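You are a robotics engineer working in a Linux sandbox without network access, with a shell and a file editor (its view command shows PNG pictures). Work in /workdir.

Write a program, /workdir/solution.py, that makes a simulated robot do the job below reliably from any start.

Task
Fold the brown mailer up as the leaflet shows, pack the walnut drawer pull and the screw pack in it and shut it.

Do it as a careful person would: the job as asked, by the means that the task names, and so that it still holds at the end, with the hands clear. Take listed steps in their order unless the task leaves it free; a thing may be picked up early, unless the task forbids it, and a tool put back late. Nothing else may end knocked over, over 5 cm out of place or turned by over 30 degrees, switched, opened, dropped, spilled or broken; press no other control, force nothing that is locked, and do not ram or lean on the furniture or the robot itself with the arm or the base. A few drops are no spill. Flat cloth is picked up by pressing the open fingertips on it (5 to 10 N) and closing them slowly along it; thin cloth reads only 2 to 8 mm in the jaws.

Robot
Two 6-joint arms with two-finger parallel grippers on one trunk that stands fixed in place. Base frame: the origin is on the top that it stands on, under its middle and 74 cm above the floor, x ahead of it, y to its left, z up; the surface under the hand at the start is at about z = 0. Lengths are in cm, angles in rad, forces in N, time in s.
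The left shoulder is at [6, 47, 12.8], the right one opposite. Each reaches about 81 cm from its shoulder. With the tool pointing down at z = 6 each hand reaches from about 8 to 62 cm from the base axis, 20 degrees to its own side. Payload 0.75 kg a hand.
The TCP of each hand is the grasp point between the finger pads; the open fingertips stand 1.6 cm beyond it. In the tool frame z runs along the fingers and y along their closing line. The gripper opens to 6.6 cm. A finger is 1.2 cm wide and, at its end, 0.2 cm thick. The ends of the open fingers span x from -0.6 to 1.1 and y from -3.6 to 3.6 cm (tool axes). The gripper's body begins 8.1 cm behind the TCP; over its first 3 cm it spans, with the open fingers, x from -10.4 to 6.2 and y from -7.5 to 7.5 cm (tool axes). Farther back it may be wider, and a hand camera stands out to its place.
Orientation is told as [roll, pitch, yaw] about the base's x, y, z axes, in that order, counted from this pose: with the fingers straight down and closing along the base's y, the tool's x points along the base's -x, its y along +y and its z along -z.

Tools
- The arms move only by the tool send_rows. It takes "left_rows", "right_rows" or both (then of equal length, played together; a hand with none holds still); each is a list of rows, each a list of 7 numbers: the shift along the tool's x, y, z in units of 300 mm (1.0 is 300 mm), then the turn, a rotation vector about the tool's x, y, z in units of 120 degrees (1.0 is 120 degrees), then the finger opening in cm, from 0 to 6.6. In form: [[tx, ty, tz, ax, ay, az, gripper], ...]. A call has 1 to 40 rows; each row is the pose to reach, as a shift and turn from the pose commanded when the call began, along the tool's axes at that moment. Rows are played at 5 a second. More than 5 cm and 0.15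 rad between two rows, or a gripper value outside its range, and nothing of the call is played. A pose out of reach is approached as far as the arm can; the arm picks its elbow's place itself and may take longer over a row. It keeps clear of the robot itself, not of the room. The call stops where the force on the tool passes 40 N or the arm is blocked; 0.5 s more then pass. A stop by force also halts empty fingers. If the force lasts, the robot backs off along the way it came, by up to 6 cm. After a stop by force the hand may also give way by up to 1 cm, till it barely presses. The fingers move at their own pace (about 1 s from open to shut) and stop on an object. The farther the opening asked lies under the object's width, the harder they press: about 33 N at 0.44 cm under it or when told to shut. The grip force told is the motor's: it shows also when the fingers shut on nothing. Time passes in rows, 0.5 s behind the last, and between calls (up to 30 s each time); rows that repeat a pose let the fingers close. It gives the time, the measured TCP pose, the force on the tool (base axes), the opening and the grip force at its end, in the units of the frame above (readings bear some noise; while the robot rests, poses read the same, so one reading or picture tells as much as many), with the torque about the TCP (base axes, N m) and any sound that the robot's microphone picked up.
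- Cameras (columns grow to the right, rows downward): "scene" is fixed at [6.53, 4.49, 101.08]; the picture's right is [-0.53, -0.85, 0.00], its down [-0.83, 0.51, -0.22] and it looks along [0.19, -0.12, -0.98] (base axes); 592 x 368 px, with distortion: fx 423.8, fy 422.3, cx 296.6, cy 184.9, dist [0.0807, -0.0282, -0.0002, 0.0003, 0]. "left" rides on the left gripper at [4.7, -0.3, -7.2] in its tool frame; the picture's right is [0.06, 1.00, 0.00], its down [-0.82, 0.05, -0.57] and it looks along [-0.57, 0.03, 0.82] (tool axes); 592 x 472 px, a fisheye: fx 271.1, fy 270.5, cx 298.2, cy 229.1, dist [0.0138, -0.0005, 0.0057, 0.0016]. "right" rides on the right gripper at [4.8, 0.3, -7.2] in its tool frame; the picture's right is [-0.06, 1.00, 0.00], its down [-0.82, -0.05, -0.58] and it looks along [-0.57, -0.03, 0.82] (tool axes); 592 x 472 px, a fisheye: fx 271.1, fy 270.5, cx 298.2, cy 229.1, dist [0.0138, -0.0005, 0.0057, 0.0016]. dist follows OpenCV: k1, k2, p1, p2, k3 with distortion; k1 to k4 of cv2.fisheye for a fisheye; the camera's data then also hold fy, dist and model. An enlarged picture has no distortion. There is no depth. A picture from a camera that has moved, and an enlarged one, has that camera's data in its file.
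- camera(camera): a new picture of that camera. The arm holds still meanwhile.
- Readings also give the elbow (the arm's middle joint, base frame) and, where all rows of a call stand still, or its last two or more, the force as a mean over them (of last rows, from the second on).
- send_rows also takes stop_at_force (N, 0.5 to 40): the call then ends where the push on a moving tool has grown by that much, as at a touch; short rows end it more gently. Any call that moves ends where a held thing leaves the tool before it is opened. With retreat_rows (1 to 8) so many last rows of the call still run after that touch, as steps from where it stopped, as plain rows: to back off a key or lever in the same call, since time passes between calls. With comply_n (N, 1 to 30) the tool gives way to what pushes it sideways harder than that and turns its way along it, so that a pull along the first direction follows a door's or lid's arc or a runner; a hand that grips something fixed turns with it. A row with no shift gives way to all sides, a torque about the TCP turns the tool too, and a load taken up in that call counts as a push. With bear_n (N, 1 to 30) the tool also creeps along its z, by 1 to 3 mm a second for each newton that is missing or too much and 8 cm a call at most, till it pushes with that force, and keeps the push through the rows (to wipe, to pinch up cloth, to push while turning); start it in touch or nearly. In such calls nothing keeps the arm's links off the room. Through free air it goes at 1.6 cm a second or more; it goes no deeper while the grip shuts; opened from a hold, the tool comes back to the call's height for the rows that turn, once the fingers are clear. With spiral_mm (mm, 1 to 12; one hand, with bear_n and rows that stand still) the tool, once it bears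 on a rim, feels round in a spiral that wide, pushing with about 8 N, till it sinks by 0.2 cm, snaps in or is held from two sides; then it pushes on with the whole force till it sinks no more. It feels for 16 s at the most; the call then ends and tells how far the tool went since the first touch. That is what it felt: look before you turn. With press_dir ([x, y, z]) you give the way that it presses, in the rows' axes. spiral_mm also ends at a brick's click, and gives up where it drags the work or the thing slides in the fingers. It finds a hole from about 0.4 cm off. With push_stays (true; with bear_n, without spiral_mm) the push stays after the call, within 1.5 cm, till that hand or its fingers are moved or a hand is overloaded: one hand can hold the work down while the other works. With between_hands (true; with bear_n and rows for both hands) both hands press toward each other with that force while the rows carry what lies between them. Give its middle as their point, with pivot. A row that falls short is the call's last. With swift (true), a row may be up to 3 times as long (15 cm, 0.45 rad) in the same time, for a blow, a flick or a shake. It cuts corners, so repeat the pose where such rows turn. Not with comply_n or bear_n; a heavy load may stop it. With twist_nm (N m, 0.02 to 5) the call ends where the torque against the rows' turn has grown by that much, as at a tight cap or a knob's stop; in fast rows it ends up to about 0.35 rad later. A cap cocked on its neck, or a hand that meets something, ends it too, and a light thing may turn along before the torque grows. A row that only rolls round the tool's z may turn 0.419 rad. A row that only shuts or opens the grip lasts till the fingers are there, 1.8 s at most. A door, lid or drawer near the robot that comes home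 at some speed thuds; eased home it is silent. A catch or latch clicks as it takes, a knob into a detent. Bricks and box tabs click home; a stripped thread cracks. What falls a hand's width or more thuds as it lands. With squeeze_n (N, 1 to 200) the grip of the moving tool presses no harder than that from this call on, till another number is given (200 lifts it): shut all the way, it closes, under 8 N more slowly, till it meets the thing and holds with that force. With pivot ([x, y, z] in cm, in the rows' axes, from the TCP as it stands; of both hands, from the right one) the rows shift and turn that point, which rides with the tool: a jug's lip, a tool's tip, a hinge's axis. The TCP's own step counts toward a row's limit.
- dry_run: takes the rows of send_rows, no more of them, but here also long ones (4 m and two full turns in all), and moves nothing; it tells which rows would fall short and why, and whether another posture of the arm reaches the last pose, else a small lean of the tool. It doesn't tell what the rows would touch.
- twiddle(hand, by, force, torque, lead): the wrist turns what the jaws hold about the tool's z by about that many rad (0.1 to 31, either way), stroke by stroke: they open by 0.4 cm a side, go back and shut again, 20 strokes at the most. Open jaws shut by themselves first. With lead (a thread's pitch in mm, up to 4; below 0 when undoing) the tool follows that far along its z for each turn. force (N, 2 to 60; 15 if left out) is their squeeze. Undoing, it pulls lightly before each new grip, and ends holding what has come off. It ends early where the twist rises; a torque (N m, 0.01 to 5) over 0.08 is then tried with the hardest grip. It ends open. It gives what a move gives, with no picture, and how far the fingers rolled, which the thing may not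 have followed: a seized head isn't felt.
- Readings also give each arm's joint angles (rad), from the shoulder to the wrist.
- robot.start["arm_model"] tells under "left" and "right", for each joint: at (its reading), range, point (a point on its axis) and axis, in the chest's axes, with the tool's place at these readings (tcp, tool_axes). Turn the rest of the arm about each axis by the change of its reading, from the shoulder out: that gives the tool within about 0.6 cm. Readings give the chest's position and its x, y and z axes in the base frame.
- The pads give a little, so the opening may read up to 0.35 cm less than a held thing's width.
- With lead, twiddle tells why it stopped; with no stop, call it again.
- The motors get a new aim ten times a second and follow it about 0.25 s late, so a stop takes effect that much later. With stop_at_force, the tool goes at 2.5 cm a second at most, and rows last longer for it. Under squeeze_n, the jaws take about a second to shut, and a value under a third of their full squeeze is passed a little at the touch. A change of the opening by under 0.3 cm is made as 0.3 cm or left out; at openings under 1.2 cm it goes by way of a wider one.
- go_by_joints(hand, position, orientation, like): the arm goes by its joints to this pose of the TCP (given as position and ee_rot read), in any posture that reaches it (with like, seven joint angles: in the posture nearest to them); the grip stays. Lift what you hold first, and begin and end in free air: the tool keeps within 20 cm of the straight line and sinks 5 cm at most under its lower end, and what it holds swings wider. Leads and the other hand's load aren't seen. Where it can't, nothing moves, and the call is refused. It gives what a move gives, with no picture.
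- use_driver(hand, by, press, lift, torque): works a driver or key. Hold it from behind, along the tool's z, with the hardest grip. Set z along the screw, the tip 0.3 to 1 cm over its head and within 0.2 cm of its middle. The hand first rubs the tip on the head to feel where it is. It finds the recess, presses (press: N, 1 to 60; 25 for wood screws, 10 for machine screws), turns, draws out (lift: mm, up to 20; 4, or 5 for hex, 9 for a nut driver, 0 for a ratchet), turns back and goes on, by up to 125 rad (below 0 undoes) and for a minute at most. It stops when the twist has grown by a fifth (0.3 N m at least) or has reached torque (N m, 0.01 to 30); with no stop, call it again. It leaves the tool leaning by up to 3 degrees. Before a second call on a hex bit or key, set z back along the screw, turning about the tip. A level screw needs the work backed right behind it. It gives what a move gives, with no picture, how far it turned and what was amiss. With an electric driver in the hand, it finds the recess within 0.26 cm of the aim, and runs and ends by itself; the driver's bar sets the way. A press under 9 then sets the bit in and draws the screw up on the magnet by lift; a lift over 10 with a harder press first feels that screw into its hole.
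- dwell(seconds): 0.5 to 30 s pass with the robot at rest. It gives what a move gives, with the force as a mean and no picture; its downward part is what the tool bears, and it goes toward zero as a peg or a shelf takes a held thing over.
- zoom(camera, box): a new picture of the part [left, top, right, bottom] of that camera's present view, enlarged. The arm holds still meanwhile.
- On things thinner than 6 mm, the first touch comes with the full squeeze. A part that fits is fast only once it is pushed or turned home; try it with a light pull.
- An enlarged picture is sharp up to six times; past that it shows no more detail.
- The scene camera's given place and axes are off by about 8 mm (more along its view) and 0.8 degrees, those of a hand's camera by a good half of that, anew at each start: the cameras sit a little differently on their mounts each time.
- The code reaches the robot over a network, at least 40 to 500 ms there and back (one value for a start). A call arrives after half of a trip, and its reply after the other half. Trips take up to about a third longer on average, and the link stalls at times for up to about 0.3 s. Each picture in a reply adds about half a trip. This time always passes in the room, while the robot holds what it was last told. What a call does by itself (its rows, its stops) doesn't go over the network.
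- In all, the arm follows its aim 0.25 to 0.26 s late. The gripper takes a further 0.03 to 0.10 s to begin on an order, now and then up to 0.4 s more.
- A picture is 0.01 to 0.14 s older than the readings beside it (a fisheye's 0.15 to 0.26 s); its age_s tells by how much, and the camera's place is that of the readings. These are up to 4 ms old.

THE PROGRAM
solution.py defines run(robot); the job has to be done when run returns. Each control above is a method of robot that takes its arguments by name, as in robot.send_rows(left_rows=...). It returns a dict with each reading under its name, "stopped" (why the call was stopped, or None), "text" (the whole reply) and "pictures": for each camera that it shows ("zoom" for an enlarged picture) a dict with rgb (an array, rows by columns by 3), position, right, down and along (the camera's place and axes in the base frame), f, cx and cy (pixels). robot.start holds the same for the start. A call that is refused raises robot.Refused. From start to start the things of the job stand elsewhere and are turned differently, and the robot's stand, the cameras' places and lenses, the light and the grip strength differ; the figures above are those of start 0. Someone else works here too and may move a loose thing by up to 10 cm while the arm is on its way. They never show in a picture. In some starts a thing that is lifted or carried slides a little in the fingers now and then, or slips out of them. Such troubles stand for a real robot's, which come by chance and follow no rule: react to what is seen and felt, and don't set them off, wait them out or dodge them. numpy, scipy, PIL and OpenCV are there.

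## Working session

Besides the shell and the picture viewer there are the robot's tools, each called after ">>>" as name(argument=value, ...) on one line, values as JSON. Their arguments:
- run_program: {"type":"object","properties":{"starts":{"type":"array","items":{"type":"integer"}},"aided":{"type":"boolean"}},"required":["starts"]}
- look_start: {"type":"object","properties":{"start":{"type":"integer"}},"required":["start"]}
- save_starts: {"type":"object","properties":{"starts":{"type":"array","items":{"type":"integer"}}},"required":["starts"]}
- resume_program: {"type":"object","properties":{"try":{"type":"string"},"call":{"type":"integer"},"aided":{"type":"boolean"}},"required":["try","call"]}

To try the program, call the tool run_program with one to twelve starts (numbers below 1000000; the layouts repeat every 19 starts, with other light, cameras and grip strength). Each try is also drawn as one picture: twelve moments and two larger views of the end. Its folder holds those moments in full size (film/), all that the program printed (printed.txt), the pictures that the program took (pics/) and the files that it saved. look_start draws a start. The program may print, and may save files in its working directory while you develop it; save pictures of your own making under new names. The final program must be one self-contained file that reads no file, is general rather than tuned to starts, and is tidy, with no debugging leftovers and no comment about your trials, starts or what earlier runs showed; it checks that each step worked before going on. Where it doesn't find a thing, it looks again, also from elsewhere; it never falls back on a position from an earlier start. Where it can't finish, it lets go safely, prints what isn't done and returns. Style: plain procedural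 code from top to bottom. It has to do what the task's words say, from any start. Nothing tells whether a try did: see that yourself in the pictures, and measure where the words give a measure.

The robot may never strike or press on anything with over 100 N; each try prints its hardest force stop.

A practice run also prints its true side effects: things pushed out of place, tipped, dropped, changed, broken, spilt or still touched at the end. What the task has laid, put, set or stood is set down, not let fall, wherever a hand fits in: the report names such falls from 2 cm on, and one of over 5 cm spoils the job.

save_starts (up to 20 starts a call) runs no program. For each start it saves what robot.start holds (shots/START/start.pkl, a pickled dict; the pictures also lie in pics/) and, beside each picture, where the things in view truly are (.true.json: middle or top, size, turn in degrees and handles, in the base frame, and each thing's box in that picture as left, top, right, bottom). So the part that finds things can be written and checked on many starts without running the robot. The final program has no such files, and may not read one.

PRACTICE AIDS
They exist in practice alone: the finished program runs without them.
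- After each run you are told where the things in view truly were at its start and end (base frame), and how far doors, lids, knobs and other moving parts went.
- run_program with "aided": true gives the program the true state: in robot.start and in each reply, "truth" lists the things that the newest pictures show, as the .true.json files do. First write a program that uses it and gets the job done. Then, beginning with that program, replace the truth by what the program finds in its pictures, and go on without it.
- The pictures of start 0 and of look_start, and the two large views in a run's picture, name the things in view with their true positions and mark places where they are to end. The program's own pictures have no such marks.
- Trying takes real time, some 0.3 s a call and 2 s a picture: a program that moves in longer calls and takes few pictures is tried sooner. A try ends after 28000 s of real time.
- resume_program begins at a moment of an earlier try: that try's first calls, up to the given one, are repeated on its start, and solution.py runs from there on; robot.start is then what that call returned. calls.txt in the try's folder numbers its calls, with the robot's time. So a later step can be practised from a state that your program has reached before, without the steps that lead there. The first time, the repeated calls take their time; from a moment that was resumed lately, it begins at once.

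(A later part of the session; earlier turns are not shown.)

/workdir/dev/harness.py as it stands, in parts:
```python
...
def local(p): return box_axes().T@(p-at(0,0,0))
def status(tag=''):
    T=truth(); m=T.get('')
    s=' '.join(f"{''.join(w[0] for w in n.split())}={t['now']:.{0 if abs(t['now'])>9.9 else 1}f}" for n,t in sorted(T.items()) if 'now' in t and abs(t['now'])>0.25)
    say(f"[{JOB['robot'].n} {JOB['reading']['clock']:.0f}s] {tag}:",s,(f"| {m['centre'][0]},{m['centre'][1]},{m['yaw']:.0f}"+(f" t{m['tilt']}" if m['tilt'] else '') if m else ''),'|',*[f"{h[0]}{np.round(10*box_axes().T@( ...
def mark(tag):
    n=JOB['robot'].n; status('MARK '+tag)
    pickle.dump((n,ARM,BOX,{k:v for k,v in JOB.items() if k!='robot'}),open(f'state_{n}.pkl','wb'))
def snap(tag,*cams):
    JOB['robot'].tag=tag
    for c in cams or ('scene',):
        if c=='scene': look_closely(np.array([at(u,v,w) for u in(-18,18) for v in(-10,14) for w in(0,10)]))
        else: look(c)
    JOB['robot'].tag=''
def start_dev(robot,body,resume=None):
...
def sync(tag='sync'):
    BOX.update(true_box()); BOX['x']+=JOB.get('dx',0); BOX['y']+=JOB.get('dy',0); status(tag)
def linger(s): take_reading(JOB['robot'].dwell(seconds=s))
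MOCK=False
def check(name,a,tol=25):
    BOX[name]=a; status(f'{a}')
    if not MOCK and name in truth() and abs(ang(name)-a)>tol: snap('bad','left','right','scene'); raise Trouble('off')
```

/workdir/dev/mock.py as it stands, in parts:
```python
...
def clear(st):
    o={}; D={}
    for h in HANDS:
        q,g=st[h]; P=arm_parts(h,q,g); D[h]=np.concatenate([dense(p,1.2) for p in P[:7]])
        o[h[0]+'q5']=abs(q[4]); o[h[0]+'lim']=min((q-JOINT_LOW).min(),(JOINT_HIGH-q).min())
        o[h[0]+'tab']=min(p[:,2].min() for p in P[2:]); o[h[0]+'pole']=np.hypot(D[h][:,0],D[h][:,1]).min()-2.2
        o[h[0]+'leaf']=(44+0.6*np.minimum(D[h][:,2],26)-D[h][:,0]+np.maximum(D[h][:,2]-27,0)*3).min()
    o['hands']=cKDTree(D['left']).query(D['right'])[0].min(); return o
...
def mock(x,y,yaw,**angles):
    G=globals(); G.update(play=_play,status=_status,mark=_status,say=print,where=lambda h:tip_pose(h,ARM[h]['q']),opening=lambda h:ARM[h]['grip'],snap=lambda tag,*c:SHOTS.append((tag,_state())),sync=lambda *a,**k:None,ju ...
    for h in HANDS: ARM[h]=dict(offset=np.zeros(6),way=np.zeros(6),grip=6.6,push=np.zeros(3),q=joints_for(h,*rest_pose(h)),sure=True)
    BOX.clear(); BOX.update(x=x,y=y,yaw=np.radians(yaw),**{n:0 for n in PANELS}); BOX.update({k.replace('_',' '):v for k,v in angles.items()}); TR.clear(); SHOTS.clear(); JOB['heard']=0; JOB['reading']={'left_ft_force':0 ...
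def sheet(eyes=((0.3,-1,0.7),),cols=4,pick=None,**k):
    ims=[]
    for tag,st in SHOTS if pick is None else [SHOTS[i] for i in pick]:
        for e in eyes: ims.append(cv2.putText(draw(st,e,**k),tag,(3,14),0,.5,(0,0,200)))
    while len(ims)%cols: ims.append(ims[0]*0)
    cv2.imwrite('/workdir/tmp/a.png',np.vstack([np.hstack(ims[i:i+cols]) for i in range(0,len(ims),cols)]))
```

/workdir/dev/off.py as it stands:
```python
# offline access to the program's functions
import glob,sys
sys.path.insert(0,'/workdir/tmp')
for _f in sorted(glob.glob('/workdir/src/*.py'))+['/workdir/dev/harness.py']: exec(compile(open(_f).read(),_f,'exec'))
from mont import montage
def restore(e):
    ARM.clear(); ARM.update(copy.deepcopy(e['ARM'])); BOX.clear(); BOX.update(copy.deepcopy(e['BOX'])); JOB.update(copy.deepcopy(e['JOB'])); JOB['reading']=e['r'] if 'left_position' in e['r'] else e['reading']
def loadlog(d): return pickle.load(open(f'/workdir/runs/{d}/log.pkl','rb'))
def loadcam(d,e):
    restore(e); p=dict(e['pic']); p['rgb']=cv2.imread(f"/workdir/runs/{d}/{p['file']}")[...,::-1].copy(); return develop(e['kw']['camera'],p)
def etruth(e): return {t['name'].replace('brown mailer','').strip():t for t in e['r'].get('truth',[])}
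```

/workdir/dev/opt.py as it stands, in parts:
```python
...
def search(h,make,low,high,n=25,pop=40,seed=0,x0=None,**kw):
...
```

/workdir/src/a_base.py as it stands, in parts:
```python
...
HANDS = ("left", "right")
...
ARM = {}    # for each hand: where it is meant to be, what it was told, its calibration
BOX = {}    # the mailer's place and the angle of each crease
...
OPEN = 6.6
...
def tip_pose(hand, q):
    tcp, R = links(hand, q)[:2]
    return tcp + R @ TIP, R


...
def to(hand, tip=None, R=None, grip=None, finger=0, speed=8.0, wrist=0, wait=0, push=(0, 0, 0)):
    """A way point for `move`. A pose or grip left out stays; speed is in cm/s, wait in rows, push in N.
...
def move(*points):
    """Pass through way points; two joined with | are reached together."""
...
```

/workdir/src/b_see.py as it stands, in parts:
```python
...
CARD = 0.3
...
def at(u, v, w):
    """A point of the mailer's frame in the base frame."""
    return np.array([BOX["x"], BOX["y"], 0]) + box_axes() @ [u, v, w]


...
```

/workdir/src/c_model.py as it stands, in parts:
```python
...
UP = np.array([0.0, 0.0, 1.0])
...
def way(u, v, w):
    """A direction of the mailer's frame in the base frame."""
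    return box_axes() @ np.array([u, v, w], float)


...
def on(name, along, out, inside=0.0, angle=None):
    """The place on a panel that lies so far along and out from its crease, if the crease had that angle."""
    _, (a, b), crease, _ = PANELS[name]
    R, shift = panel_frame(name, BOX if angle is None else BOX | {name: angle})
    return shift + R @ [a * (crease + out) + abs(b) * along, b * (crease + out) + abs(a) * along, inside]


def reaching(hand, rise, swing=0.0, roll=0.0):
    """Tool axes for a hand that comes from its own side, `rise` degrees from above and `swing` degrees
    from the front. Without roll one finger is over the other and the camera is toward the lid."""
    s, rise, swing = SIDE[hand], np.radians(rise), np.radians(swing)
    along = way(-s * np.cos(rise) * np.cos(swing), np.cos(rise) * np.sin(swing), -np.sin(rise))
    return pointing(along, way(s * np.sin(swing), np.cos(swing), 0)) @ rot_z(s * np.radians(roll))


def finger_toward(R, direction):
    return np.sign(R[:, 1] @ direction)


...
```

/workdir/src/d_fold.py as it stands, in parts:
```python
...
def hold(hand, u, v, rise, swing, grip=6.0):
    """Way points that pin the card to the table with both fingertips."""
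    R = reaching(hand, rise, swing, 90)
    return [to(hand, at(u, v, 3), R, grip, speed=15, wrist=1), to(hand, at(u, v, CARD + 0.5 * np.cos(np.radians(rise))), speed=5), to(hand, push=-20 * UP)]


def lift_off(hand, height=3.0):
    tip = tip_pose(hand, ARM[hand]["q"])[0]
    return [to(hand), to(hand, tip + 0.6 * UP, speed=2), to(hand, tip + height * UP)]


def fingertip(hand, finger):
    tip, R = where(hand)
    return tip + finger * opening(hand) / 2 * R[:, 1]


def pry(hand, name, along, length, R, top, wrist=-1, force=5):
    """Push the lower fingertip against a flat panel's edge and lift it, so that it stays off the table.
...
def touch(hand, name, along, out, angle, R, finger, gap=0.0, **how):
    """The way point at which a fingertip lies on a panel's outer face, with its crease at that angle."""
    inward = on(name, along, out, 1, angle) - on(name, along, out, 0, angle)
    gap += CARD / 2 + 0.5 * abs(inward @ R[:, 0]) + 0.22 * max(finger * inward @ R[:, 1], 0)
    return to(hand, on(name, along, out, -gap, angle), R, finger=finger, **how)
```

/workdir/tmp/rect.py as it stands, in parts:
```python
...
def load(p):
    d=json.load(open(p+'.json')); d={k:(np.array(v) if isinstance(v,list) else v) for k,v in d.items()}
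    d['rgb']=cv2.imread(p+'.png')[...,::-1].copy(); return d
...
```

```bash
cd /workdir && cat > tmp/o.py <<'E'
exec(open('/workdir/dev/opt.py').read())
mock(18,0,-90,front_wall=85)
L,Rr=HANDS
done={'left front ear':90,'left back ear':90,'left outer wall':90,'left wall top':90,'left inner wall':90}
for u,g in((-2,5),(-3,4),(0,5)):
    def mk(v,e,s,r):
        return [(at(u,v,.7),reaching(L,e,s,r),g,0,st) for st in({'back wall':100},{'back wall':90,'front wall':92}|done)]
    print(u,g); search(L,mk,(-2.5,35,-30,89.9),(2,90,60,90.1),n=8)
    search(L,mk,(-2.5,35,-30,-90.1),(2,90,60,-89.9),n=8)
E
python3 tmp/o.py
```

```text
-2 5
best [-2.5 47.1 38.4 90. ] -1.64
   [ 1.44  0.43 -1.94] q5=1.3 tab=1.6 pole=-0.2 body/fw=-0.8 fin/fw=-1.0
   [ 1.44  0.43 -1.94] q5=1.3 tab=1.6 pole=-0.2 body/low=-0.6 fin/lwt=-1.1
best [  0.2  68.3  60.  -89.9] -1.22
   [0.44 0.76 1.92] pole=1.1 body/l=-0.8 fin/fw=-0.5
   [0.44 0.76 1.92] pole=1.1 body/l=0.8 fin/fw=-0.6
-3 4
best [-2.5 60.9 31.4 90. ] -1.73
   [ 0.55  0.4  -0.89] q5=1.0 pole=0.5 body/tf=-0.7 fin/fw=-1.4
   [ 0.55  0.4  -0.89] q5=1.0 pole=0.5 body/low=0.0 fin/fw=-1.1
best [  1.7  57.   59.7 -89.9] -1.33
   [0.83 0.65 1.55] pole=1.3 body/l=-0.5 fin/fw=-0.3
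   [0.83 0.65 1.55] pole=1.3 body/lwt=0.2 fin/liw=-1.1
0 5
best [-2.5 57.  39.5 89.9] -1.67
   [ 0.77  0.48 -1.26] q5=1.8 pole=-0.6 body/fw=-0.4 fin/fw=-1.3
   [ 0.77  0.48 -1.26] q5=1.8 pole=-0.6 body/fw=0.0 fin/fw=-0.8
best [  1.6  57.7  55.2 -90. ] -1.11
   [0.76 0.63 1.71] pole=1.0 body/llw=-0.7 fin/fw=-0.2
   [0.76 0.63 1.71] pole=1.0 body/lwt=0.3 fin/fw=-0.6
```

```bash
cd /workdir && cat > tmp/o.py <<'E'
exec(open('/workdir/dev/opt.py').read())
mock(18,0,-90,front_wall=85)
L,Rr=HANDS
done={'left front ear':90,'left back ear':90,'left outer wall':90,'left wall top':90,'left inner wall':90}
for u,g in((-2,0),(-4,0)):
  for sts in (({'back wall':100},),({'back wall':90,'front wall':92}|done,)):
    def mk(v,e,s,r):
        return [(at(u,v,.7),reaching(L,e,s,r),g,0,st) for st in sts]
    print(u,g,len(sts[0])); search(L,mk,(-2,35,-30,-60),(2,90,60,120),n=10)
E
python3 tmp/o.py
```

```text
-2 0 1
best [ -1.1  61.8  32.1 -47.2] -0.6
   [0.48 0.42 1.58] q5=1.2 pole=0.4 body/l=-0.2 fin/fw=-0.1
-2 0 7
best [ -0.3  69.5  35.1 -56.3] -0.11
   [0.26 0.6  1.93] pole=0.9 body/l=0.2 fin/fw=0.4
-4 0 1
best [ -1.1  62.4  36.3 -44.1] -0.47
   [0.54 0.44 1.39] q5=1.4 pole=0.5 body/llw=-0.0 fin/fw=-0.0
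-4 0 7
best [ -1.4  73.5  22.7 -31.6] -0.06
   [0.09 0.63 1.87] pole=0.5 body/l=0.4 fin/lwt=0.5
```

```bash
cd /workdir && cat > tmp/o.py <<'E'
exec(open('/workdir/dev/opt.py').read())
mock(18,0,-90,front_wall=85,back_wall=85)
L,Rr=HANDS
for e,s in(('front',-1),('back',1)):
  E=f'right {e} ear'
  for roll in(90,-90):
    def mk(rise,swing,r,h):
        R=reaching(Rr,rise,swing,r); f=finger_toward(R,way(0,-s,0)); al=s*(5.15+h)
        return [(on(E,al,o,i,0),R,g,f,{E:a}) for o,i,g,a in((3,-1.5,3.3,0),(2.3,2.7,3.3,65),(-2.3,2.9,3.3,140),(-2.3,0.6,0.8,170))]
    print(E,roll); search(Rr,mk,(15,-6,roll-6,2),(90,6,roll+6,3.5),n=8)
E
python3 tmp/o.py
```

```text
right front ear 90
best [33.1  1.7 89.6  3.5] 0.86
   [-0.21 -0.58  0.09] tab=1.9
   [-0.55 -0.58  0.27] 
   [-0.49 -0.52  0.27] 
   [-0.41 -0.52  0.22] fin/fw=1.7
right front ear -90
best [ 66.7  -6.  -85.4   3.5] 0.52
   [0.23 0.47 2.77] q5=1.7 lim=1.3
   [0.32 0.52 2.56] 
   [0.28 0.55 2.64] fin/fw=1.9
   [0.27 0.53 2.68] fin/fw=1.0
right back ear 90
best [27.4  3.9 96.   3.2] -0.54
   [-1.05 -0.84  0.51] tab=0.3 body/riw=2.0 fin/rbe=1.8
   [-0.87 -0.81  0.44] tab=0.7 body/riw=1.4
   [-0.76 -0.73  0.45] tab=0.7 body/rlw=0.4 fin/rlw=0.9
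   [-0.81 -0.73  0.48] tab=0.6 body/rlw=0.2 fin/rlw=0.6
right back ear -90
best [ 38.2   5.9 -94.8   3.5] -1.36
   [1.87 0.57 0.64] tab=0.3 body/rlw=1.7
   [2.07 0.5  0.56] q5=2.0 tab=0.7 body/rlw=1.7
   [2.14 0.42 0.58] q5=1.2 tab=0.7 body/rlw=-0.7 fin/rlw=-0.0
   [2.1  0.44 0.6 ] q5=1.4 tab=0.4 body/rlw=-1.0 fin/rlw=-0.2
```

```bash
cd /workdir && cp dev/e.py dev/e_front.py && cat >> src/d_fold.py <<'E'
def keyed(hand, angle, keys):
    """Tool axes between keys of (crease angle, rise, swing, roll)."""
    keys = np.array(keys, float)
    return reaching(hand, *[np.interp(angle, keys[:, 0], column) for column in keys.T[1:]])


def hold_floor(hand, u, v, rise):
    """Way points that pin the floor with one fingertip, the front wall standing between the fingers."""
    R = reaching(hand, rise, 0, 90)
    f = finger_toward(R, way(0, 1, 0))
    return [to(hand, at(u, v, 8), R, OPEN, f, speed=15, wrist=1),
            to(hand, at(u, v, CARD + 0.5 * np.cos(np.radians(rise))), finger=f), to(hand, push=-16 * UP)]


def fold_ear(hand, end):
    """Sweep an ear inward with one finger, then pinch it against its wall so that it stays square."""
    name = f"{hand} {end} ear"
    along = 8.6 if end == "back" else -8.6
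    R = reaching(hand, 29, 0, 90)
    inner = finger_toward(R, way(0, -along, 0))

    def finger_at(out, inside, grip=3.3, **how):
        return to(hand, on(name, along, out, inside, 0), R, grip, inner, **how)

    move(finger_at(7, -1.7, speed=18, wrist=-1), finger_at(3, -1.7)); status('ready')
    move(finger_at(2.3, 2.6, speed=6)); status('p1')
    move(finger_at(-2, 2.8, speed=6)); status('p2')
    move(finger_at(-2, 0.7, 0.9, speed=4, wait=10)); status('p3'); snap(name, hand)
    move(finger_at(-2, 2.8, speed=4, wait=2), finger_at(7, 2.8))
    BOX[name] = 90


E
cat > dev/e.py <<'E'
L,Rr='left','right'
def overfold(B,W,top):
    n=on(W,0,0,1,top)-on(W,0,0,0,top)
    gap= -(B(top)[Rr]['tip']-fingertip(Rr,B(top)[Rr]['finger']))@n
    move(B(top,gap=gap)); status(f'gap {gap:.2f}'); linger(15); status('held')
def body(robot):
    W='back wall'; E='right lid wing'
    move(*hold(L,-4,16.5,65,0,6)); sync()
    keys=((12,35,5,180),(80,28,-34,130),(150,46,-45,105)); R0=keyed(Rr,0,keys); f=finger_toward(R0,-UP)
    pry(Rr,E,16.5,4.33,R0,40,wrist=1); sync('rest')
    if BOX[E]<5 and not MOCK: return
    move(to(Rr,at(13.5,16.3,0.45),finger=f,speed=5),to(Rr,at(11.5,16.1,0.5),finger=f,speed=4),to(Rr,at(9.1,16,0.5),finger=f,speed=3)); status('under')
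    move(*lift_off(L,2),*hold_floor(L,-1,-1,65)); sync()
    def B(a,r=10.8,**k): return touch(Rr,W,np.interp(a,(50,90),(8.6,6)),r,a,keyed(Rr,a,keys),f,speed=6,**k)
    for a in(10,25,40,55,72,90):
        move(B(a)); check(W,a)
    snap('90',L); linger(4)
    move(*[B(a) for a in(72,55,35)]); BOX[W]=45; sync('down')
    move(*lift_off(L,7),*hold(L,-17,-0.5,62,-25,6)); sync()
    for a in(55,72,90,105,120,140):
        move(B(a)); check(W,a)
    overfold(B,W,140); snap('140',L)
    move(*[B(a) for a in(135,120,105,90,75)]); BOX[W]=86; sync('let go')
    move(to(Rr,tip_pose(Rr,ARM[Rr]['q'])[0]+way(11,0,0)));  snap('end',L,'scene'); mark('back')
    for h in(Rr,L):
        if h==L: move(*lift_off(L),*hold(Rr,17,-0.5,62,-25,6))
        for e in('front','back'):
            fold_ear(h,e); sync(e)
    mark('ears'); snap('end','scene')
def run(robot): start_dev(robot,body,'/workdir/runs/029_start7/state_86.pkl')
E
cat > tmp/m.py <<'E'
exec(open('/workdir/dev/mock.py').read()); exec(open('/workdir/dev/e.py').read())
import re
mock(18,0,-90); MOCK=True
_m=re.search(r"'(/workdir/runs/.*pkl)'",open('/workdir/dev/e.py').read())
if _m:
    _n,_a,_b,_j=pickle.load(open(_m.group(1),'rb')); ARM.update(_a); BOX.update(_b)
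body(None); SHOTS and sheet()
E
python3 tmp/m.py
```

```text
pry: table -0.07 miss [ 0. -0.  0.] depth 1.06 [-1.06  0.    0.  ] 0
up: 11.2s [-0.4  0.7  1. ] [ 1.6  0.6 -0.6] rq5=0.09 |
under: 3.0s [-0.4  0.7  1. ] [ 1.7  0.6 -0.7]  |
10: 5.4s [-0.2  0.4  0.4] [ 1.7  0.6 -0.6] lpole=4.78 | l.eye/lfe0.2 r.fin-/rlw-0.4
25: 0.6s [-0.2  0.4  0.4] [ 1.5  0.7 -0.7] lpole=4.79 | l.eye/lfe0.2 r.fin-/rlw-0.6
40: 0.6s [-0.2  0.4  0.4] [ 1.4  0.9 -0.9] lpole=4.79 | l.eye/lfe0.2 r.fin-/rlw-0.9
55: 0.6s [-0.2  0.4  0.4] [ 1.3  1.  -1. ] lpole=4.79 | l.eye/lfe0.2 r.fin-/rlw-0.1
72: 0.6s [-0.2  0.4  0.4] [ 1.3  1.1 -1.3] lpole=4.79 | l.eye/lfe0.2 r.fin-/l-0.0
90: 0.6s [-0.2  0.4  0.4] [ 1.2  1.1 -1.4] lpole=4.79 hands=3.26 | l.eye/lfe0.2
55: 7.8s [-0.8  0.6  1.7] [ 1.3  1.  -1. ] lpole=4.79 | l.fin-/liw-0.0 r.fin-/rlw-0.1
72: 0.6s [-0.8  0.6  1.7] [ 1.3  1.1 -1.3]  | l.fin-/liw-0.0 r.fin-/l-0.0
90: 0.6s [-0.8  0.6  1.7] [ 1.2  1.1 -1.4]  | l.fin-/liw-0.0
105: 0.6s [-0.8  0.6  1.7] [ 1.1  1.1 -1.5]  | l.fin-/liw-0.0
120: 0.6s [-0.8  0.6  1.7] [ 1.1  1.  -1.5]  | l.fin-/liw-0.0
140: 0.8s [-0.8  0.6  1.7] [ 1.   0.9 -1.6]  | l.fin-/liw-0.0
gap -0.00: 0.2s [-0.8  0.6  1.7] [ 1.   0.9 -1.6]  | l.fin-/liw-0.0
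held: 0.0s [-0.8  0.6  1.7] [ 1.   0.9 -1.6]  | l.fin-/liw-0.0
back: 4.0s [-0.8  0.6  1.7] [ 1.1  1.3 -1.5]  | l.fin-/liw-0.0
ready: 6.8s [-0.8  0.6  1.7] [-0.2 -0.7  0.1] rq5=0.01 rlim=0.10 | l.fin-/liw-0.0
p1: 0.8s [-0.8  0.6  1.7] [-0.5 -0.7  0.2]  | l.fin-/liw-0.0
p2: 0.8s [-0.8  0.6  1.7] [-0.5 -0.7  0.2]  | l.fin-/liw-0.0
p3: 2.4s [-0.8  0.6  1.7] [-0.4 -0.7  0.2]  | l.fin-/liw-0.0
ready: 6.6s [-0.8  0.6  1.7] [-1.2 -0.8  0.5]  | l.fin-/liw-0.0
p1: 0.8s [-0.8  0.6  1.7] [-1.  -0.8  0.4]  | l.fin-/liw-0.0
p2: 0.8s [-0.8  0.6  1.7] [-0.9 -0.7  0.5]  | l.fin-/liw-0.0
p3: 2.4s [-0.8  0.6  1.7] [-1.  -0.7  0.5]  | l.fin-/liw-0.0
ready: 12.2s [ 0.3 -0.8 -0.1] [ 0.8  0.6 -1.7] lq5=0.06 llim=0.11 rq5=0.05 | r.fin-/riw-0.0 r.fin+/riw-0.0
p1: 0.8s [ 0.6 -0.7 -0.2] [ 0.8  0.6 -1.7]  | r.fin-/riw-0.0 r.fin+/riw-0.0
p2: 0.8s [ 0.5 -0.7 -0.2] [ 0.8  0.6 -1.7]  | r.fin-/riw-0.0 r.fin+/riw-0.0
p3: 2.4s [ 0.4 -0.7 -0.2] [ 0.8  0.6 -1.7]  | r.fin-/riw-0.0 r.fin+/riw-0.0
ready: 6.6s [ 1.2 -0.8 -0.5] [ 0.8  0.6 -1.7]  | r.fin-/riw-0.0 r.fin+/riw-0.0
p1: 0.8s [ 1.1 -0.8 -0.4] [ 0.8  0.6 -1.7]  | r.fin-/riw-0.0 r.fin+/riw-0.0
p2: 0.8s [ 1.  -0.7 -0.5] [ 0.8  0.6 -1.7]  | r.fin-/riw-0.0 r.fin+/riw-0.0
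p3: 2.4s [ 1.  -0.7 -0.5] [ 0.8  0.6 -1.7]  | r.fin-/riw-0.0 r.fin+/riw-0.0
ears: 2.0s [ 1.2 -0.9 -0.4] [ 0.8  0.6 -1.7]  | r.fin-/riw-0.0 r.fin+/riw-0.0
```

```bash
cd /workdir && sed -i 's/hold_floor(L,-1,-1,65)/hold_floor(L,-3,-1,73)/' dev/e.py && python3 tmp/m.py | sed -n 4,10p && ./mk dev/e.py
```

```text
10: 5.4s [-0.1  0.6  0.3] [ 1.7  0.6 -0.6]  | r.fin-/rlw-0.4
25: 0.6s [-0.1  0.6  0.3] [ 1.5  0.7 -0.7]  | r.fin-/rlw-0.6
40: 0.6s [-0.1  0.6  0.3] [ 1.4  0.9 -0.9]  | r.fin-/rlw-0.9
55: 0.6s [-0.1  0.6  0.3] [ 1.3  1.  -1. ]  | r.fin-/rlw-0.1
72: 0.6s [-0.1  0.6  0.3] [ 1.3  1.1 -1.3]  | r.fin-/l-0.0
90: 0.6s [-0.1  0.6  0.3] [ 1.2  1.1 -1.4] hands=3.24 |
55: 7.8s [-0.8  0.6  1.7] [ 1.3  1.  -1. ]  | l.fin-/liw-0.0 r.fin-/rlw-0.1
```

>>> resume_program(try="029_start7", call=86, aided=true)

```text
start 7: the program ran to its end; ended at 381 s after 65 calls; force stops 0; side effects: order box right inner is still touched; picture: runs/030_start7/film.png
truly, at the start (base frame, cm): brown mailer middle [22.4, 2.1, 0.2], turned -79.0 degrees; walnut drawer pull middle [21.8, -26.9, 1.3], turned -45.0 degrees; brown mailer inside top [22.8, 2.2, 0.3], turned -79.0 degrees; screw pack middle [35.0, -23.5, 1.1], turned -108.0 degrees; brown mailer lid middle [37.6, 4.9, 0.2], turned to -0.0 degrees (shut 90.0, open 0.0); brown mailer back wall middle [30.1, 3.5, 0.2], turned to -0.0 degrees (shut 90.0, open 0.0); brown mailer right lid wing middle [39.5, -5.0, 0.2], turned to 0.0 degrees (shut 90.0, open 0.0); brown mailer right back ear middle [32.0, -7.5, 0.2], turned to 0.0 degrees (shut 90.0, open 0.0); brown mailer tuck flap middle [44.7, 6.3, 0.2], turned to -0.0 degrees (shut 90.0, open 0.0); brown mailer left lid wing middle [35.8, 14.9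, 0.2], turned to 0.0 degrees (shut 90.0, open 0.0); brown mailer left back ear middle [27.9, 14.5, 0.2], turned to 0.0 degrees (shut 90.0, open 0.0); brown mailer right outer wall middle [24.6, -9.7, 0.2], turned to -0.0 degrees (shut 90.0, open 0.0); brown mailer right wall top middle [25.2, -12.7, 0.2], turned to -0.0 degrees (shut 90.0, open 0.0); brown mailer left outer wall middle [20.2, 13.9, 0.2], turned to -0.0 degrees (shut 90.0, open 0.0); brown mailer right inner wall middle [25.7, -15.5, 0.2], turned to 0.0 degrees (shut 90.0, open 0.0); mailer leaflet middle [61.2, 6.6, 13.3], turned -93.0 degrees
truly, at the end (base frame, cm): brown mailer middle [17.1, 0.7, 0.2], turned -86.0 degrees; walnut drawer pull middle [31.4, -45.1, 1.3], turned 0.0 degrees; brown mailer inside top [17.5, 0.8, 0.3], turned -86.0 degrees; screw pack middle [38.8, -37.1, 1.1], turned -160.0 degrees; brown mailer right inner wall middle [18.3, -17.1, 0.1], turned to 0.9 degrees (shut 90.0, open 0.0); brown mailer right wall top middle [18.1, -14.2, 0.2], turned to -0.4 degrees (shut 90.0, open 0.0); brown mailer right outer wall middle [17.9, -11.2, 0.2], turned to -0.6 degrees (shut 90.0, open 0.0); brown mailer left back ear middle [21.3, 12.2, 2.7], turned to 14.6 degrees (shut 90.0, open 0.0); brown mailer right front ear middle [12.9, -10.7, 2.8], turned to 16.9 degrees (shut 90.0, open 0.0); brown mailer left inner wall middle [15.9, 18.6, 0.3], turned to 1.2 degrees (shut 90.0, open 0.0); brown mailer left wall top middle [16.1, 15.7, 0.2], turned to 1.1 degrees (shut 90.0, open 0.0); brown mailer right back ear middle [23.0, -10.1, 2.7], turned to 9.3 degrees (shut 90.0, open 0.0); brown mailer left lid wing middle [23.0, 11.3, 10.4], turned to -1.3 degrees (shut 90.0, open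 0.0); brown mailer left outer wall middle [16.3, 12.7, 0.2], turned to 0.1 degrees (shut 90.0, open 0.0); brown mailer left front ear middle [13.1, 9.4, 3.0], turned to 93.5 degrees (shut 90.0, open 0.0); brown mailer right lid wing middle [24.2, -8.9, 10.5], turned to 5.3 degrees (shut 90.0, open 0.0)
truly, parts that move: brown mailer lid turns from 90 (shut) to 0 (open) degrees: -0 at the start, -0.7 to 11.5 on the way, -0.2 at the end; brown mailer back wall turns from 90 (shut) to 0 (open) degrees: -0 at the start, -0 to 113 on the way, 100.3 at the end; brown mailer right lid wing turns from 90 (shut) to 0 (open) degrees: 0 at the start, -2.6 to 33.4 on the way, 5.3 at the end; brown mailer right back ear turns from 90 (shut) to 0 (open) degrees: 0 at the start, -8.8 to 21.6 on the way, 9.3 at the end; brown mailer tuck flap turns from 90 (shut) to 0 (open) degrees: -0 at the start, -0 to 0.2 on the way, 0.2 at the end; brown mailer left lid wing turns from 90 (shut) to 0 (open) degrees: 0 at the start, -1.3 to 1 on the way, -1.3 at the end; brown mailer left back ear turns from 90 (shut) to 0 (open) degrees: 0 at the start, -8.8 to 22.9 on the way, 14.6 at the end; brown mailer right outer wall turns from 90 (shut) to 0 (open) degrees: -0 at the start, -6.5 to 0.7 on the way, -0.6 at the end
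```

```bash
cd /workdir && ./see
```

```text
runs/030_start7
[87 239s] sync: fw=84 rfe=-2.1 rwt=0.8 | 17.8,0.3,-90 | l[ 0 -1 -1] r[ 0 -2 -1]
pry: table 0.16 miss [ 0.03 -0.02 -0.09] depth 0.1 [ 0.01 -0.01  0.  ] [-4.7, -6.2, 3.1]
[93 250s] up: rlw=33 rwt=0.8 | 17.7,0.4,-90 | l[ 0 -1 -1] r[ 3  0 -3]
[94 252s] rest: rlw=11 rwt=0.8 | 17.7,0.4,-90 | l[ 0 -1 -1] r[-1  0  0]
[95 254s] under: rlw=27 rwt=0.8 | 17.7,0.4,-90 | l[ 0 -1 -1] r[ 3  1 -2]
[96 260s] sync: bw=3.0 fw=84 lbe=1.3 lfe=-1.2 low=0.8 l=0.5 rfe=-2.1 rlw=20 | 17.7,0.8,-90 | l[-2  0 -1] r[ 0  0 -1]
[97 261s] 10: bw=5.5 fw=84 lbe=1.3 lfe=-1.2 low=0.8 l=1.5 rfe=-2.1 rlw=30 | 17.7,0.8,-90 | l[-2  0 -1] r[ 4  1 -4]
[98 262s] 25: bw=17 fw=84 lbe=1.3 lfe=-1.2 low=0.8 l=6.5 rfe=-2.1 rlw=28 | 17.7,0.8,-90 | l[-2  0 -1] r[ 2 -1 -7]
[99 263s] 40: bw=32 fw=84 lbe=1.3 lfe=-1.1 low=0.8 l=6.8 rfe=-2.1 rlw=22 | 17.7,0.8,-90 | l[-2  0 -1] r[ 3  1 -6]
[100 264s] 55: bw=48 fw=84 lbe=1.3 lfe=-1.1 low=0.8 l=6.8 rfe=-2.1 rlw=21 | 17.7,0.8,-90 | l[-2  0 -1] r[ 4  4 -5]
[101 266s] 72: bw=66 fw=84 lbe=1.3 lfe=-1.1 low=0.8 l=6.6 rfe=-2.1 rlw=14 | 17.7,0.8,-90 | l[-2  0 -1] r[ 3  6 -3]
[102 267s] 90: bw=84 fw=84 lbe=1.3 lfe=-1.1 low=0.8 l=6.1 rfe=-2.1 rlw=13 | 17.7,0.8,-90 | l[-3  0  0] r[ 2  6 -1]
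[105 274s] down: bw=43 fw=84 lbe=1.3 lfe=-1.1 low=0.8 l=1.0 rfe=-2.1 rlw=13 | 17.7,0.8,-90 | l[-3 -1  0] r[1 0 0]
[106 280s] sync: bw=43 lbe=1.3 lfe=-1.1 liw=0.4 llw=1.0 l=1.0 rlw=13 rwt=0.7 | 17.7,0.8,-90 | l[-1 -1  0] r[ 1 -1 -2]
[107 281s] 55: bw=52 lbe=1.3 lfe=-1.1 liw=1.0 llw=1.0 low=0.5 l=1.0 rlw=13 rwt=0.7 | 17.7,0.8,-90 t1 | l[-1 -1  0] r[ 1  2 -1]
[108 283s] 72: bw=67 lbe=0.8 lfe=-1.1 liw=1.0 llw=1.0 low=2.5 l=1.6 rlw=13 rwt=0.7 | 17.7,0.8,-90 t4 | l[-1 -1  0] r[2 4 1]
[109 284s] 90: bw=84 lbe=-0.4 lfe=-1.1 liw=3.3 llw=1.0 low=2.7 l=2.0 rfe=-2.1 rlw=13 rwt=0.7 | 17.7,1.0,-90 t10 | l[-1 -1  0] r[2 7 1]
[110 285s] 105: lbe=-1.2 lfe=-1.1 liw=3.2 llw=0.9 low=2.6 l=2.0 rfe=-2.1 rlw=13 rwt=0.7 | 17.7,1.0,-90 t9 | l[-1 -1  0] r[3 9 1]
[111 286s] 120: lbe=-3.3 lfe=-1.1 liw=3.0 llw=0.9 low=2.8 l=2.0 rfe=-2.1 rlw=9.3 rwt=0.7 | 17.7,1.0,-90 t10 | l[-1 -1  0] r[ 4 10  0]
[112 288s] 140: lbe=-4.8 lfe=-1.1 liw=0.8 llw=0.9 low=2.9 l=1.6 rbe=-3.1 rfe=-2.1 rlw=-2.6 row=-1.3 rwt=0.7 | 17.5,0.8,-90 t5 | l[-1 -1  0] r[ 9 25 -2]
[113 289s] gap -1.45: fw=84 lbe=-3.3 lfe=-1.1 liw=0.9 llw=0.9 l=12 rbe=-3.3 rfe=-2.0 rlw=6.0 | 17.5,0.8,-90 | l[-1 -1  0] r[-1  7  3]
[114 304s] held: fw=84 lbe=-8.8 lfe=-1.1 liw=0.9 llw=0.9 l=10 rbe=-8.8 rfe=-2.0 rlw=6.0 | 17.4,0.8,-90 | l[-1 -1  0] r[0 5 0]
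[116 308s] let go: bw=82 lbe=-1.3 lfe=-1.1 liw=0.9 llw=0.9 lwt=-0.9 l=1.4 rbe=-1.3 rlw=6.0 | 17.5,0.8,-90 | l[-1 -1  0] r[-1  0  1]
[119 310s] MARK back: lbe=-1.3 lfe=-1.1 liw=0.9 llw=0.9 lwt=-0.9 rbe=-1.3 rfe=-2.0 rlw=6.0 rwt=0.6 | 17.5,0.8,-90 | l[-1 -1  0] r[0 0 0]
[122 320s] ready: fw=84 lbe=-1.2 lfe=-1.1 liw=0.9 llw=0.9 lwt=-0.9 rbe=-1.2 rfe=-2.0 rwt=0.6 | 17.5,0.8,-90 | l[-1 -1  0] r[ 1 -1 -1]
[123 321s] p1: fw=100 lbe=-1.2 lfe=-1.1 liw=0.9 llw=0.9 low=1.3 lwt=-0.8 rbe=-1.2 rfe=33 row=-3.8 rwt=0.6 | 17.6,0.8,-90 t1 | l[-1 -1  0] r[ 1 -5 -2]
[124 322s] p2: fw=106 lbe=-1.2 lfe=-1.1 liw=1.3 llw=0.9 low=1.5 lwt=-1.2 rbe=-1.2 rfe=27 riw=1.5 row=-6.5 rwt=4.6 | 18.4,0.8,-88 t1 | l[-2  1  0] r[  7 -12  -5]g3.08
[125 326s] p3: fw=96 lbe=-1.2 lfe=-1.1 liw=1.3 llw=0.9 lwt=-1.2 rbe=-1.2 rfe=18 riw=1.3 row=-0.4 rwt=1.2 | 18.4,0.8,-88 | l[-2  1  0] r[ 0 -1  0]
[127 328s] front: lbe=-1.2 lfe=-1.1 liw=1.1 llw=0.9 lwt=-0.9 rbe=-1.2 rfe=17 riw=1.4 rlw=6.0 rwt=1.3 | 18.7,0.8,-87 | l[-1  1  0] r[-1  0  2]
[128 333s] ready: lbe=-1.2 lfe=-1.1 liw=1.1 llw=0.9 lwt=-0.9 rbe=-1.2 rfe=17 riw=1.4 rlw=6.0 rwt=1.3 | 18.7,0.8,-87 | l[-2  1  0] r[ 1 -2 -1]
[129 335s] p1: lbe=-1.2 lfe=-1.1 liw=1.0 llw=0.9 low=1.6 lwt=-1.0 rbe=22 rfe=17 riw=1.4 rlw=6.0 row=-1.9 rwt=1.3 | 18.6,0.8,-87 t2 | l[-2  1  0] r[3 7 1]
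[130 336s] p2: bw=113 lbe=-1.2 lfe=-1.1 liw=0.9 llw=0.9 low=1.5 lwt=-0.9 rbe=19 rfe=17 rlw=5.2 row=-6.4 rwt=2.7 | 18.5,0.8,-88 t1 | l[-2  1  0] r[ 9 14 -1]
[131 339s] p3: bw=105 lbe=-1.2 lfe=-1.1 liw=0.9 low=0.5 lwt=-0.9 rbe=16 rfe=17 rlw=5.2 row=-2.5 rwt=1.6 | 18.5,0.8,-88 t1 | l[-2  1  0] r[1 2 0]
[133 342s] back: lbe=-1.2 lfe=-1.1 liw=0.8 llw=0.9 lwt=-0.8 rbe=10 rfe=17 riw=1.3 rlw=5.3 rwt=1.3 | 18.0,0.7,-89 | l[-2  1  0] r[-1  1  1]
[139 358s] ready: fw=84 lbe=-1.2 lfe=-1.1 liw=0.7 lwt=-0.7 rbe=10 rfe=17 riw=0.4 rlw=5.3 rwt=-0.3 | 18.1,0.7,-89 | l[-1  0  0] r[ 0 -1  0]g5.85
[140 360s] p1: fw=99 lbe=-1.2 lfe=30 liw=0.7 low=-2.7 lwt=-0.7 rbe=10 rfe=17 riw=1.0 rlw=5.3 | 18.2,0.7,-89 t1 | l[-2 -5 -2] r[ 0 -1  0]g5.85
[141 361s] p2: fw=85 lbe=-1.2 lfe=128 liw=1.3 llw=0.9 low=-1.3 lwt=1.3 rbe=10 rfe=17 riw=1.0 row=0.3 rwt=-0.9 | 18.3,0.7,-90 | l[-2 -1 -2] r[ 0 -1  0]g5.85
[142 365s] p3: fw=82 lbe=-1.2 lfe=167 liw=1.3 lwt=1.2 rbe=10 rfe=17 riw=1.0 rlw=5.3 rwt=-0.7 | 18.3,0.7,-89 | l[ 0  0 -1] r[ 0 -1  0]g5.85
[144 367s] front: lbe=-1.2 lfe=94 liw=1.3 llw=0.9 lwt=1.2 rbe=10 rfe=17 riw=1.0 rlw=5.3 rwt=-0.9 | 18.3,0.7,-89 | l[1 0 1] r[ 0 -1  0]g5.85
[145 373s] ready: lbe=-1.2 lfe=94 liw=1.3 llw=0.9 lwt=1.2 rbe=10 rfe=17 riw=1.0 rlw=5.3 rwt=-0.9 | 18.3,0.7,-89 | l[ 0 -1  0] r[ 0 -1  0]g5.85
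[146 374s] p1: lbe=23 lfe=94 liw=1.3 llw=0.9 low=-2.8 lwt=1.2 rbe=10 rfe=17 riw=1.1 rlw=5.3 | 18.2,0.7,-89 t1 | l[-2  6  1] r[ 0 -1  0]g5.85
[147 375s] p2: bw=105 lbe=22 lfe=94 llw=0.3 low=-4.5 lwt=2.2 rbe=9.7 rfe=17 riw=1.0 rlw=5.3 row=-0.5 rwt=0.3 | 18.1,0.7,-89 t1 | l[-12  18  -2] r[ 1 -1  0]g5.85
[148 378s] p3: bw=100 lbe=22 lfe=94 llw=-1.1 low=-2.0 lwt=1.1 rbe=9.6 rfe=17 riw=1.0 row=0.7 rwt=0.4 | 18.1,0.7,-89 t2 | l[-3  4 -1] r[ 1 -1  0]g5.85
[150 381s] back: lbe=15 lfe=94 liw=1.2 llw=-1.3 lwt=1.1 rbe=9.3 rfe=17 riw=0.9 rlw=5.3 row=-0.6 rwt=-0.4 | 17.1,0.7,-86 | l[1 0 1] r[ 1 -2  0]
[150 381s] MARK ears: lbe=15 lfe=94 liw=1.2 llw=-1.3 lwt=1.1 rbe=9.3 rfe=17 riw=0.9 rlw=5.3 row=-0.6 rwt=-0.4 | 17.1,0.7,-86 | l[1 0 1] r[ 1 -2  0][ WARN:0@0.037] global loadsave.cpp:275 findDecoder imread_('runs/030_start7/p/126_right_right'): can't open/read file: check file path/integrity
Traceback (most recent call last):
  File "/workdir/tmp/mont.py", line 17, in <module>
    montage(sys.argv[4:],sys.argv[1],int(sys.argv[2]),int(sys.argv[3]))
    ~~~~~~~^^^^^^^^^^^^^^^^^^^^^^^^^^^^^^^^^^^^^^^^^^^^^^^^^^^^^^^^^^^^
  File "/workdir/tmp/mont.py", line 6, in montage
    im=cv2.resize(im,(w,int(im.shape[0]*w/im.shape[1])),interpolation=cv2.INTER_CUBIC if w>im.shape[1] else cv2.INTER_AREA)
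                            ^^^^^^^^
AttributeError: 'NoneType' object has no attribute 'shape'
```

```bash
cd /workdir && python3 - <<'E'
s=open('dev/harness.py').read()
s=s.replace("JOB['robot'].tag=tag\n","JOB['robot'].tag=tag.replace(' ','_')\n")
s=s.replace("if 'now' in t and abs(t['now'])>0.25)","if 'now' in t and abs(t['now']-SHOWN.get(n,0))>1.5 and not SHOWN.update({n:t['now']}))").replace("def status(tag=''):","SHOWN={}\ndef status(tag=''):\n    if 'MARK' in tag: SHOWN.clear()")
open('dev/harness.py','w').write(s)
s=open('src/d_fold.py').read()
a=s.index('def fold_ear')
s=s[:a]+'''def fold_ear(hand, end):
    """Sweep an ear inward with one finger, then pinch it against its wall so that it stays square.

    The sweep is low, so that it does not tip the wall in and jam the ear on the card under it.
    """
    name, s = f"{hand} {end} ear", 1 if end == "back" else -1

    def finger_at(out, inside, height, rise, swing=0, grip=3.3, **how):
        R = reaching(hand, rise, -s * swing, 90)
        return to(hand, on(name, s * (5.15 + height), out, inside, 0), R, grip, finger_toward(R, way(0, -s, 0)), **how)

    move(finger_at(6, -2.5, 3, 43, 22, speed=18, wrist=-1), finger_at(3.9, -1, 1.2, 43, 22)); status('ready')
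    move(finger_at(2.9, 2, 1.2, 43, 10, speed=5)); status('p1')
    move(finger_at(0.5, 2.7, 1.4, 42, speed=5)); status('p2')
    move(finger_at(-2, 2.7, 3.3, 30, speed=5)); status('p3')
    move(finger_at(-2, 0.7, 3.3, 30, grip=0.9, speed=4, wait=10)); status('p4'); snap(name, hand)
    move(finger_at(-2, 2.7, 3.3, 30, speed=4, wait=2), finger_at(7, 2.7, 3.3, 30))
    BOX[name] = 90


'''
open('src/d_fold.py','w').write(s)
E
cp dev/e.py dev/e_back.py; cat > dev/e.py <<'E'
L,Rr='left','right'
def body(robot):
    for h in(Rr,L):
        if h==L: move(*lift_off(L),*hold(Rr,17,-0.5,62,-25,6))
        for e in('front','back'):
            fold_ear(h,e); sync(e)
    mark('ears'); snap('end','scene')
def run(robot): start_dev(robot,body,'/workdir/runs/030_start7/state_119.pkl')
E
python3 tmp/m.py | cut -c1-150 && ./mk dev/e.py
```

```text
ready: 5.0s [-0.8  0.6  1.7] [ 0.9 -0.4 -0.5] rq5=0.15 | l.fin-/liw-0.0 r.fin-/rfe-0.2
p1: 1.0s [-0.8  0.6  1.7] [-0.1 -0.3  0. ] rq5=0.31 | l.fin-/liw-0.0
p2: 0.8s [-0.8  0.6  1.7] [-0.7 -0.4  0.5] rq5=0.32 | l.fin-/liw-0.0
p3: 0.8s [-0.8  0.6  1.7] [-0.5 -0.6  0.2]  | l.fin-/liw-0.0
p4: 2.4s [-0.8  0.6  1.7] [-0.4 -0.6  0.2]  | l.fin-/liw-0.0
ready: 6.8s [-0.8  0.6  1.7] [-1.9 -0.8  0.9]  | l.fin-/liw-0.0 r.fin+/rbe-0.2
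p1: 0.6s [-0.8  0.6  1.7] [-1.6 -0.6  0.9]  | l.fin-/liw-0.0
p2: 0.6s [-0.8  0.6  1.7] [-1.3 -0.5  0.8]  | l.fin-/liw-0.0
p3: 0.8s [-0.8  0.6  1.7] [-1.  -0.7  0.5]  | l.fin-/liw-0.0
p4: 2.4s [-0.8  0.6  1.7] [-1.  -0.7  0.5]  | l.fin-/liw-0.0 r.fin-/bw-0.0 r.fin-/l-0.0
ready: 11.0s [-0.9 -0.4  0.5] [ 0.8  0.6 -1.7] lq5=0.09 rq5=0.04 | l.fin+/lfe-0.1 r.fin-/riw-0.0
p1: 1.0s [ 0.1 -0.3 -0.1] [ 0.8  0.6 -1.7] lq5=0.33 | r.fin-/riw-0.0
p2: 0.8s [ 0.7 -0.4 -0.5] [ 0.8  0.6 -1.7] lq5=0.34 | r.fin-/riw-0.0
p3: 0.8s [ 0.5 -0.7 -0.2] [ 0.8  0.6 -1.7]  | r.fin-/riw-0.0
p4: 2.4s [ 0.4 -0.7 -0.2] [ 0.8  0.6 -1.7]  | r.fin-/riw-0.0
ready: 6.6s [ 1.9 -0.9 -0.9] [ 0.8  0.6 -1.7]  | l.fin-/lbe-0.2 r.fin-/riw-0.0
p1: 0.6s [ 1.6 -0.6 -0.9] [ 0.8  0.6 -1.7]  | r.fin-/riw-0.0
p2: 0.6s [ 1.3 -0.5 -0.8] [ 0.8  0.6 -1.7]  | r.fin-/riw-0.0
p3: 0.8s [ 1.  -0.7 -0.5] [ 0.8  0.6 -1.7]  | r.fin-/riw-0.0
p4: 2.4s [ 1.  -0.7 -0.5] [ 0.8  0.6 -1.7]  | l.fin+/bw-0.0 l.fin+/l-0.0 r.fin-/riw-0.0
ears: 2.0s [ 1.2 -0.9 -0.4] [ 0.8  0.6 -1.7]  | r.fin-/riw-0.0
```

```bash
cd /workdir && sed -i 's/3, 43, 22, speed=18/3, 36, 22, speed=18/; s/1.2, 43, 22))/1.3, 36, 22))/; s/1.2, 43, 10,/1.3, 36, 10,/; s/1.4, 42, speed/1.4, 36, speed/; s/finger_at(3.9, -1, /finger_at(3.9, -1.2, /' src/d_fold.py && python3 tmp/m.py | cut -c1-150 | head -5 && ./mk dev/e.py
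```

```text
ready: 5.4s [-0.8  0.6  1.7] [ 0.7 -0.6 -0.3] rq5=0.09 | l.fin-/liw-0.0
p1: 0.8s [-0.8  0.6  1.7] [-0.  -0.6  0. ]  | l.fin-/liw-0.0
p2: 0.6s [-0.8  0.6  1.7] [-0.6 -0.5  0.3]  | l.fin-/liw-0.0
p3: 0.8s [-0.8  0.6  1.7] [-0.5 -0.6  0.2]  | l.fin-/liw-0.0
p4: 2.4s [-0.8  0.6  1.7] [-0.4 -0.6  0.2]  | l.fin-/liw-0.0
```

>>> resume_program(try="030_start7", call=119, aided=true)

```text
start 7: the program ran to its end; ended at 384 s after 36 calls; force stops 0; side effects: order box right inner is still touched; picture: runs/031_start7/film.png
truly, at the start (base frame, cm): brown mailer middle [22.4, 2.1, 0.2], turned -79.0 degrees; walnut drawer pull middle [21.8, -26.9, 1.3], turned -45.0 degrees; brown mailer inside top [22.8, 2.2, 0.3], turned -79.0 degrees; screw pack middle [35.0, -23.5, 1.1], turned -108.0 degrees; brown mailer lid middle [37.6, 4.9, 0.2], turned to -0.0 degrees (shut 90.0, open 0.0); brown mailer back wall middle [30.1, 3.5, 0.2], turned to -0.0 degrees (shut 90.0, open 0.0); brown mailer right lid wing middle [39.5, -5.0, 0.2], turned to 0.0 degrees (shut 90.0, open 0.0); brown mailer right back ear middle [32.0, -7.5, 0.2], turned to 0.0 degrees (shut 90.0, open 0.0); brown mailer tuck flap middle [44.7, 6.3, 0.2], turned to -0.0 degrees (shut 90.0, open 0.0); brown mailer left lid wing middle [35.8, 14.9, 0.2], turned to 0.0 degrees (shut 90.0, open 0.0); brown mailer left back ear middle [27.9, 14.5, 0.2], turned to 0.0 degrees (shut 90.0, open 0.0); brown mailer right outer wall middle [24.6, -9.7, 0.2], turned to -0.0 degrees (shut 90.0, open 0.0); brown mailer right wall top middle [25.2, -12.7, 0.2], turned to -0.0 degrees (shut 90.0, open 0.0); brown mailer left outer wall middle [20.2, 13.9, 0.2], turned to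 -0.0 degrees (shut 90.0, open 0.0); brown mailer right inner wall middle [25.7, -15.5, 0.2], turned to 0.0 degrees (shut 90.0, open 0.0); mailer leaflet middle [61.2, 6.6, 13.3], turned -93.0 degrees
truly, at the end (base frame, cm): brown mailer middle [17.6, 0.8, 0.2], turned -90.0 degrees; walnut drawer pull middle [31.4, -45.1, 1.3], turned 0.0 degrees; brown mailer inside top [18.0, 0.8, 0.3], turned -90.0 degrees; screw pack middle [38.8, -37.1, 1.1], turned -160.0 degrees; brown mailer right inner wall middle [17.5, -17.1, 0.1], turned to 1.0 degrees (shut 90.0, open 0.0); brown mailer right wall top middle [17.5, -14.2, 0.1], turned to -0.8 degrees (shut 90.0, open 0.0); brown mailer right outer wall middle [17.5, -11.2, 0.2], turned to -0.2 degrees (shut 90.0, open 0.0); brown mailer left inner wall middle [17.7, 18.6, 0.2], turned to 0.7 degrees (shut 90.0, open 0.0); brown mailer left wall top middle [17.7, 15.7, 0.2], turned to -0.7 degrees (shut 90.0, open 0.0); brown mailer left outer wall middle [17.7, 12.8, 0.2], turned to 0.1 degrees (shut 90.0, open 0.0); brown mailer left back ear middle [21.0, 9.7, 3.0], turned to 90.8 degrees (shut 90.0, open 0.0); brown mailer right front ear middle [14.2, -8.2, 3.0], turned to 91.1 degrees (shut 90.0, open 0.0); brown mailer left lid wing middle [24.3, 10.8, 10.4], turned to 0.8 degrees (shut 90.0, open 0.0); brown mailer right back ear middle [20.8, -8.2, 3.0], turned to 91.5 degrees (shut 90.0, open 0.0); brown mailer left front ear middle [14.3, 9.8, 3.0], turned to 90.0 degrees (shut 90.0, open 0.0); brown mailer right lid wing middle [24.0, -9.4, 10.5], turned to 6.1 degrees (shut 90.0, open 0.0)
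truly, parts that move: brown mailer lid turns from 90 (shut) to 0 (open) degrees: -0 at the start, -0 to 11.5 on the way, 0.7 at the end; brown mailer back wall turns from 90 (shut) to 0 (open) degrees: -0 at the start, -0 to 84.5 on the way, 83 at the end; brown mailer right lid wing turns from 90 (shut) to 0 (open) degrees: 0 at the start, -2.6 to 33.4 on the way, 6.1 at the end; brown mailer right back ear turns from 90 (shut) to 0 (open) degrees: 0 at the start, -3.1 to 165.5 on the way, 91.5 at the end; brown mailer tuck flap turns from 90 (shut) to 0 (open) degrees: -0 at the start, -0 to 0.2 on the way, 0.2 at the end; brown mailer left lid wing turns from 90 (shut) to 0 (open) degrees: 0 at the start, 0 to 1 on the way, 0.8 at the end; brown mailer left back ear turns from 90 (shut) to 0 (open) degrees: 0 at the start, -8.8 to 162.8 on the way, 90.8 at the end; brown mailer right outer wall turns from 90 (shut) to 0 (open) degrees: -0 at the start, -1.3 to 2.9 on the way, -0.2 at the end
```

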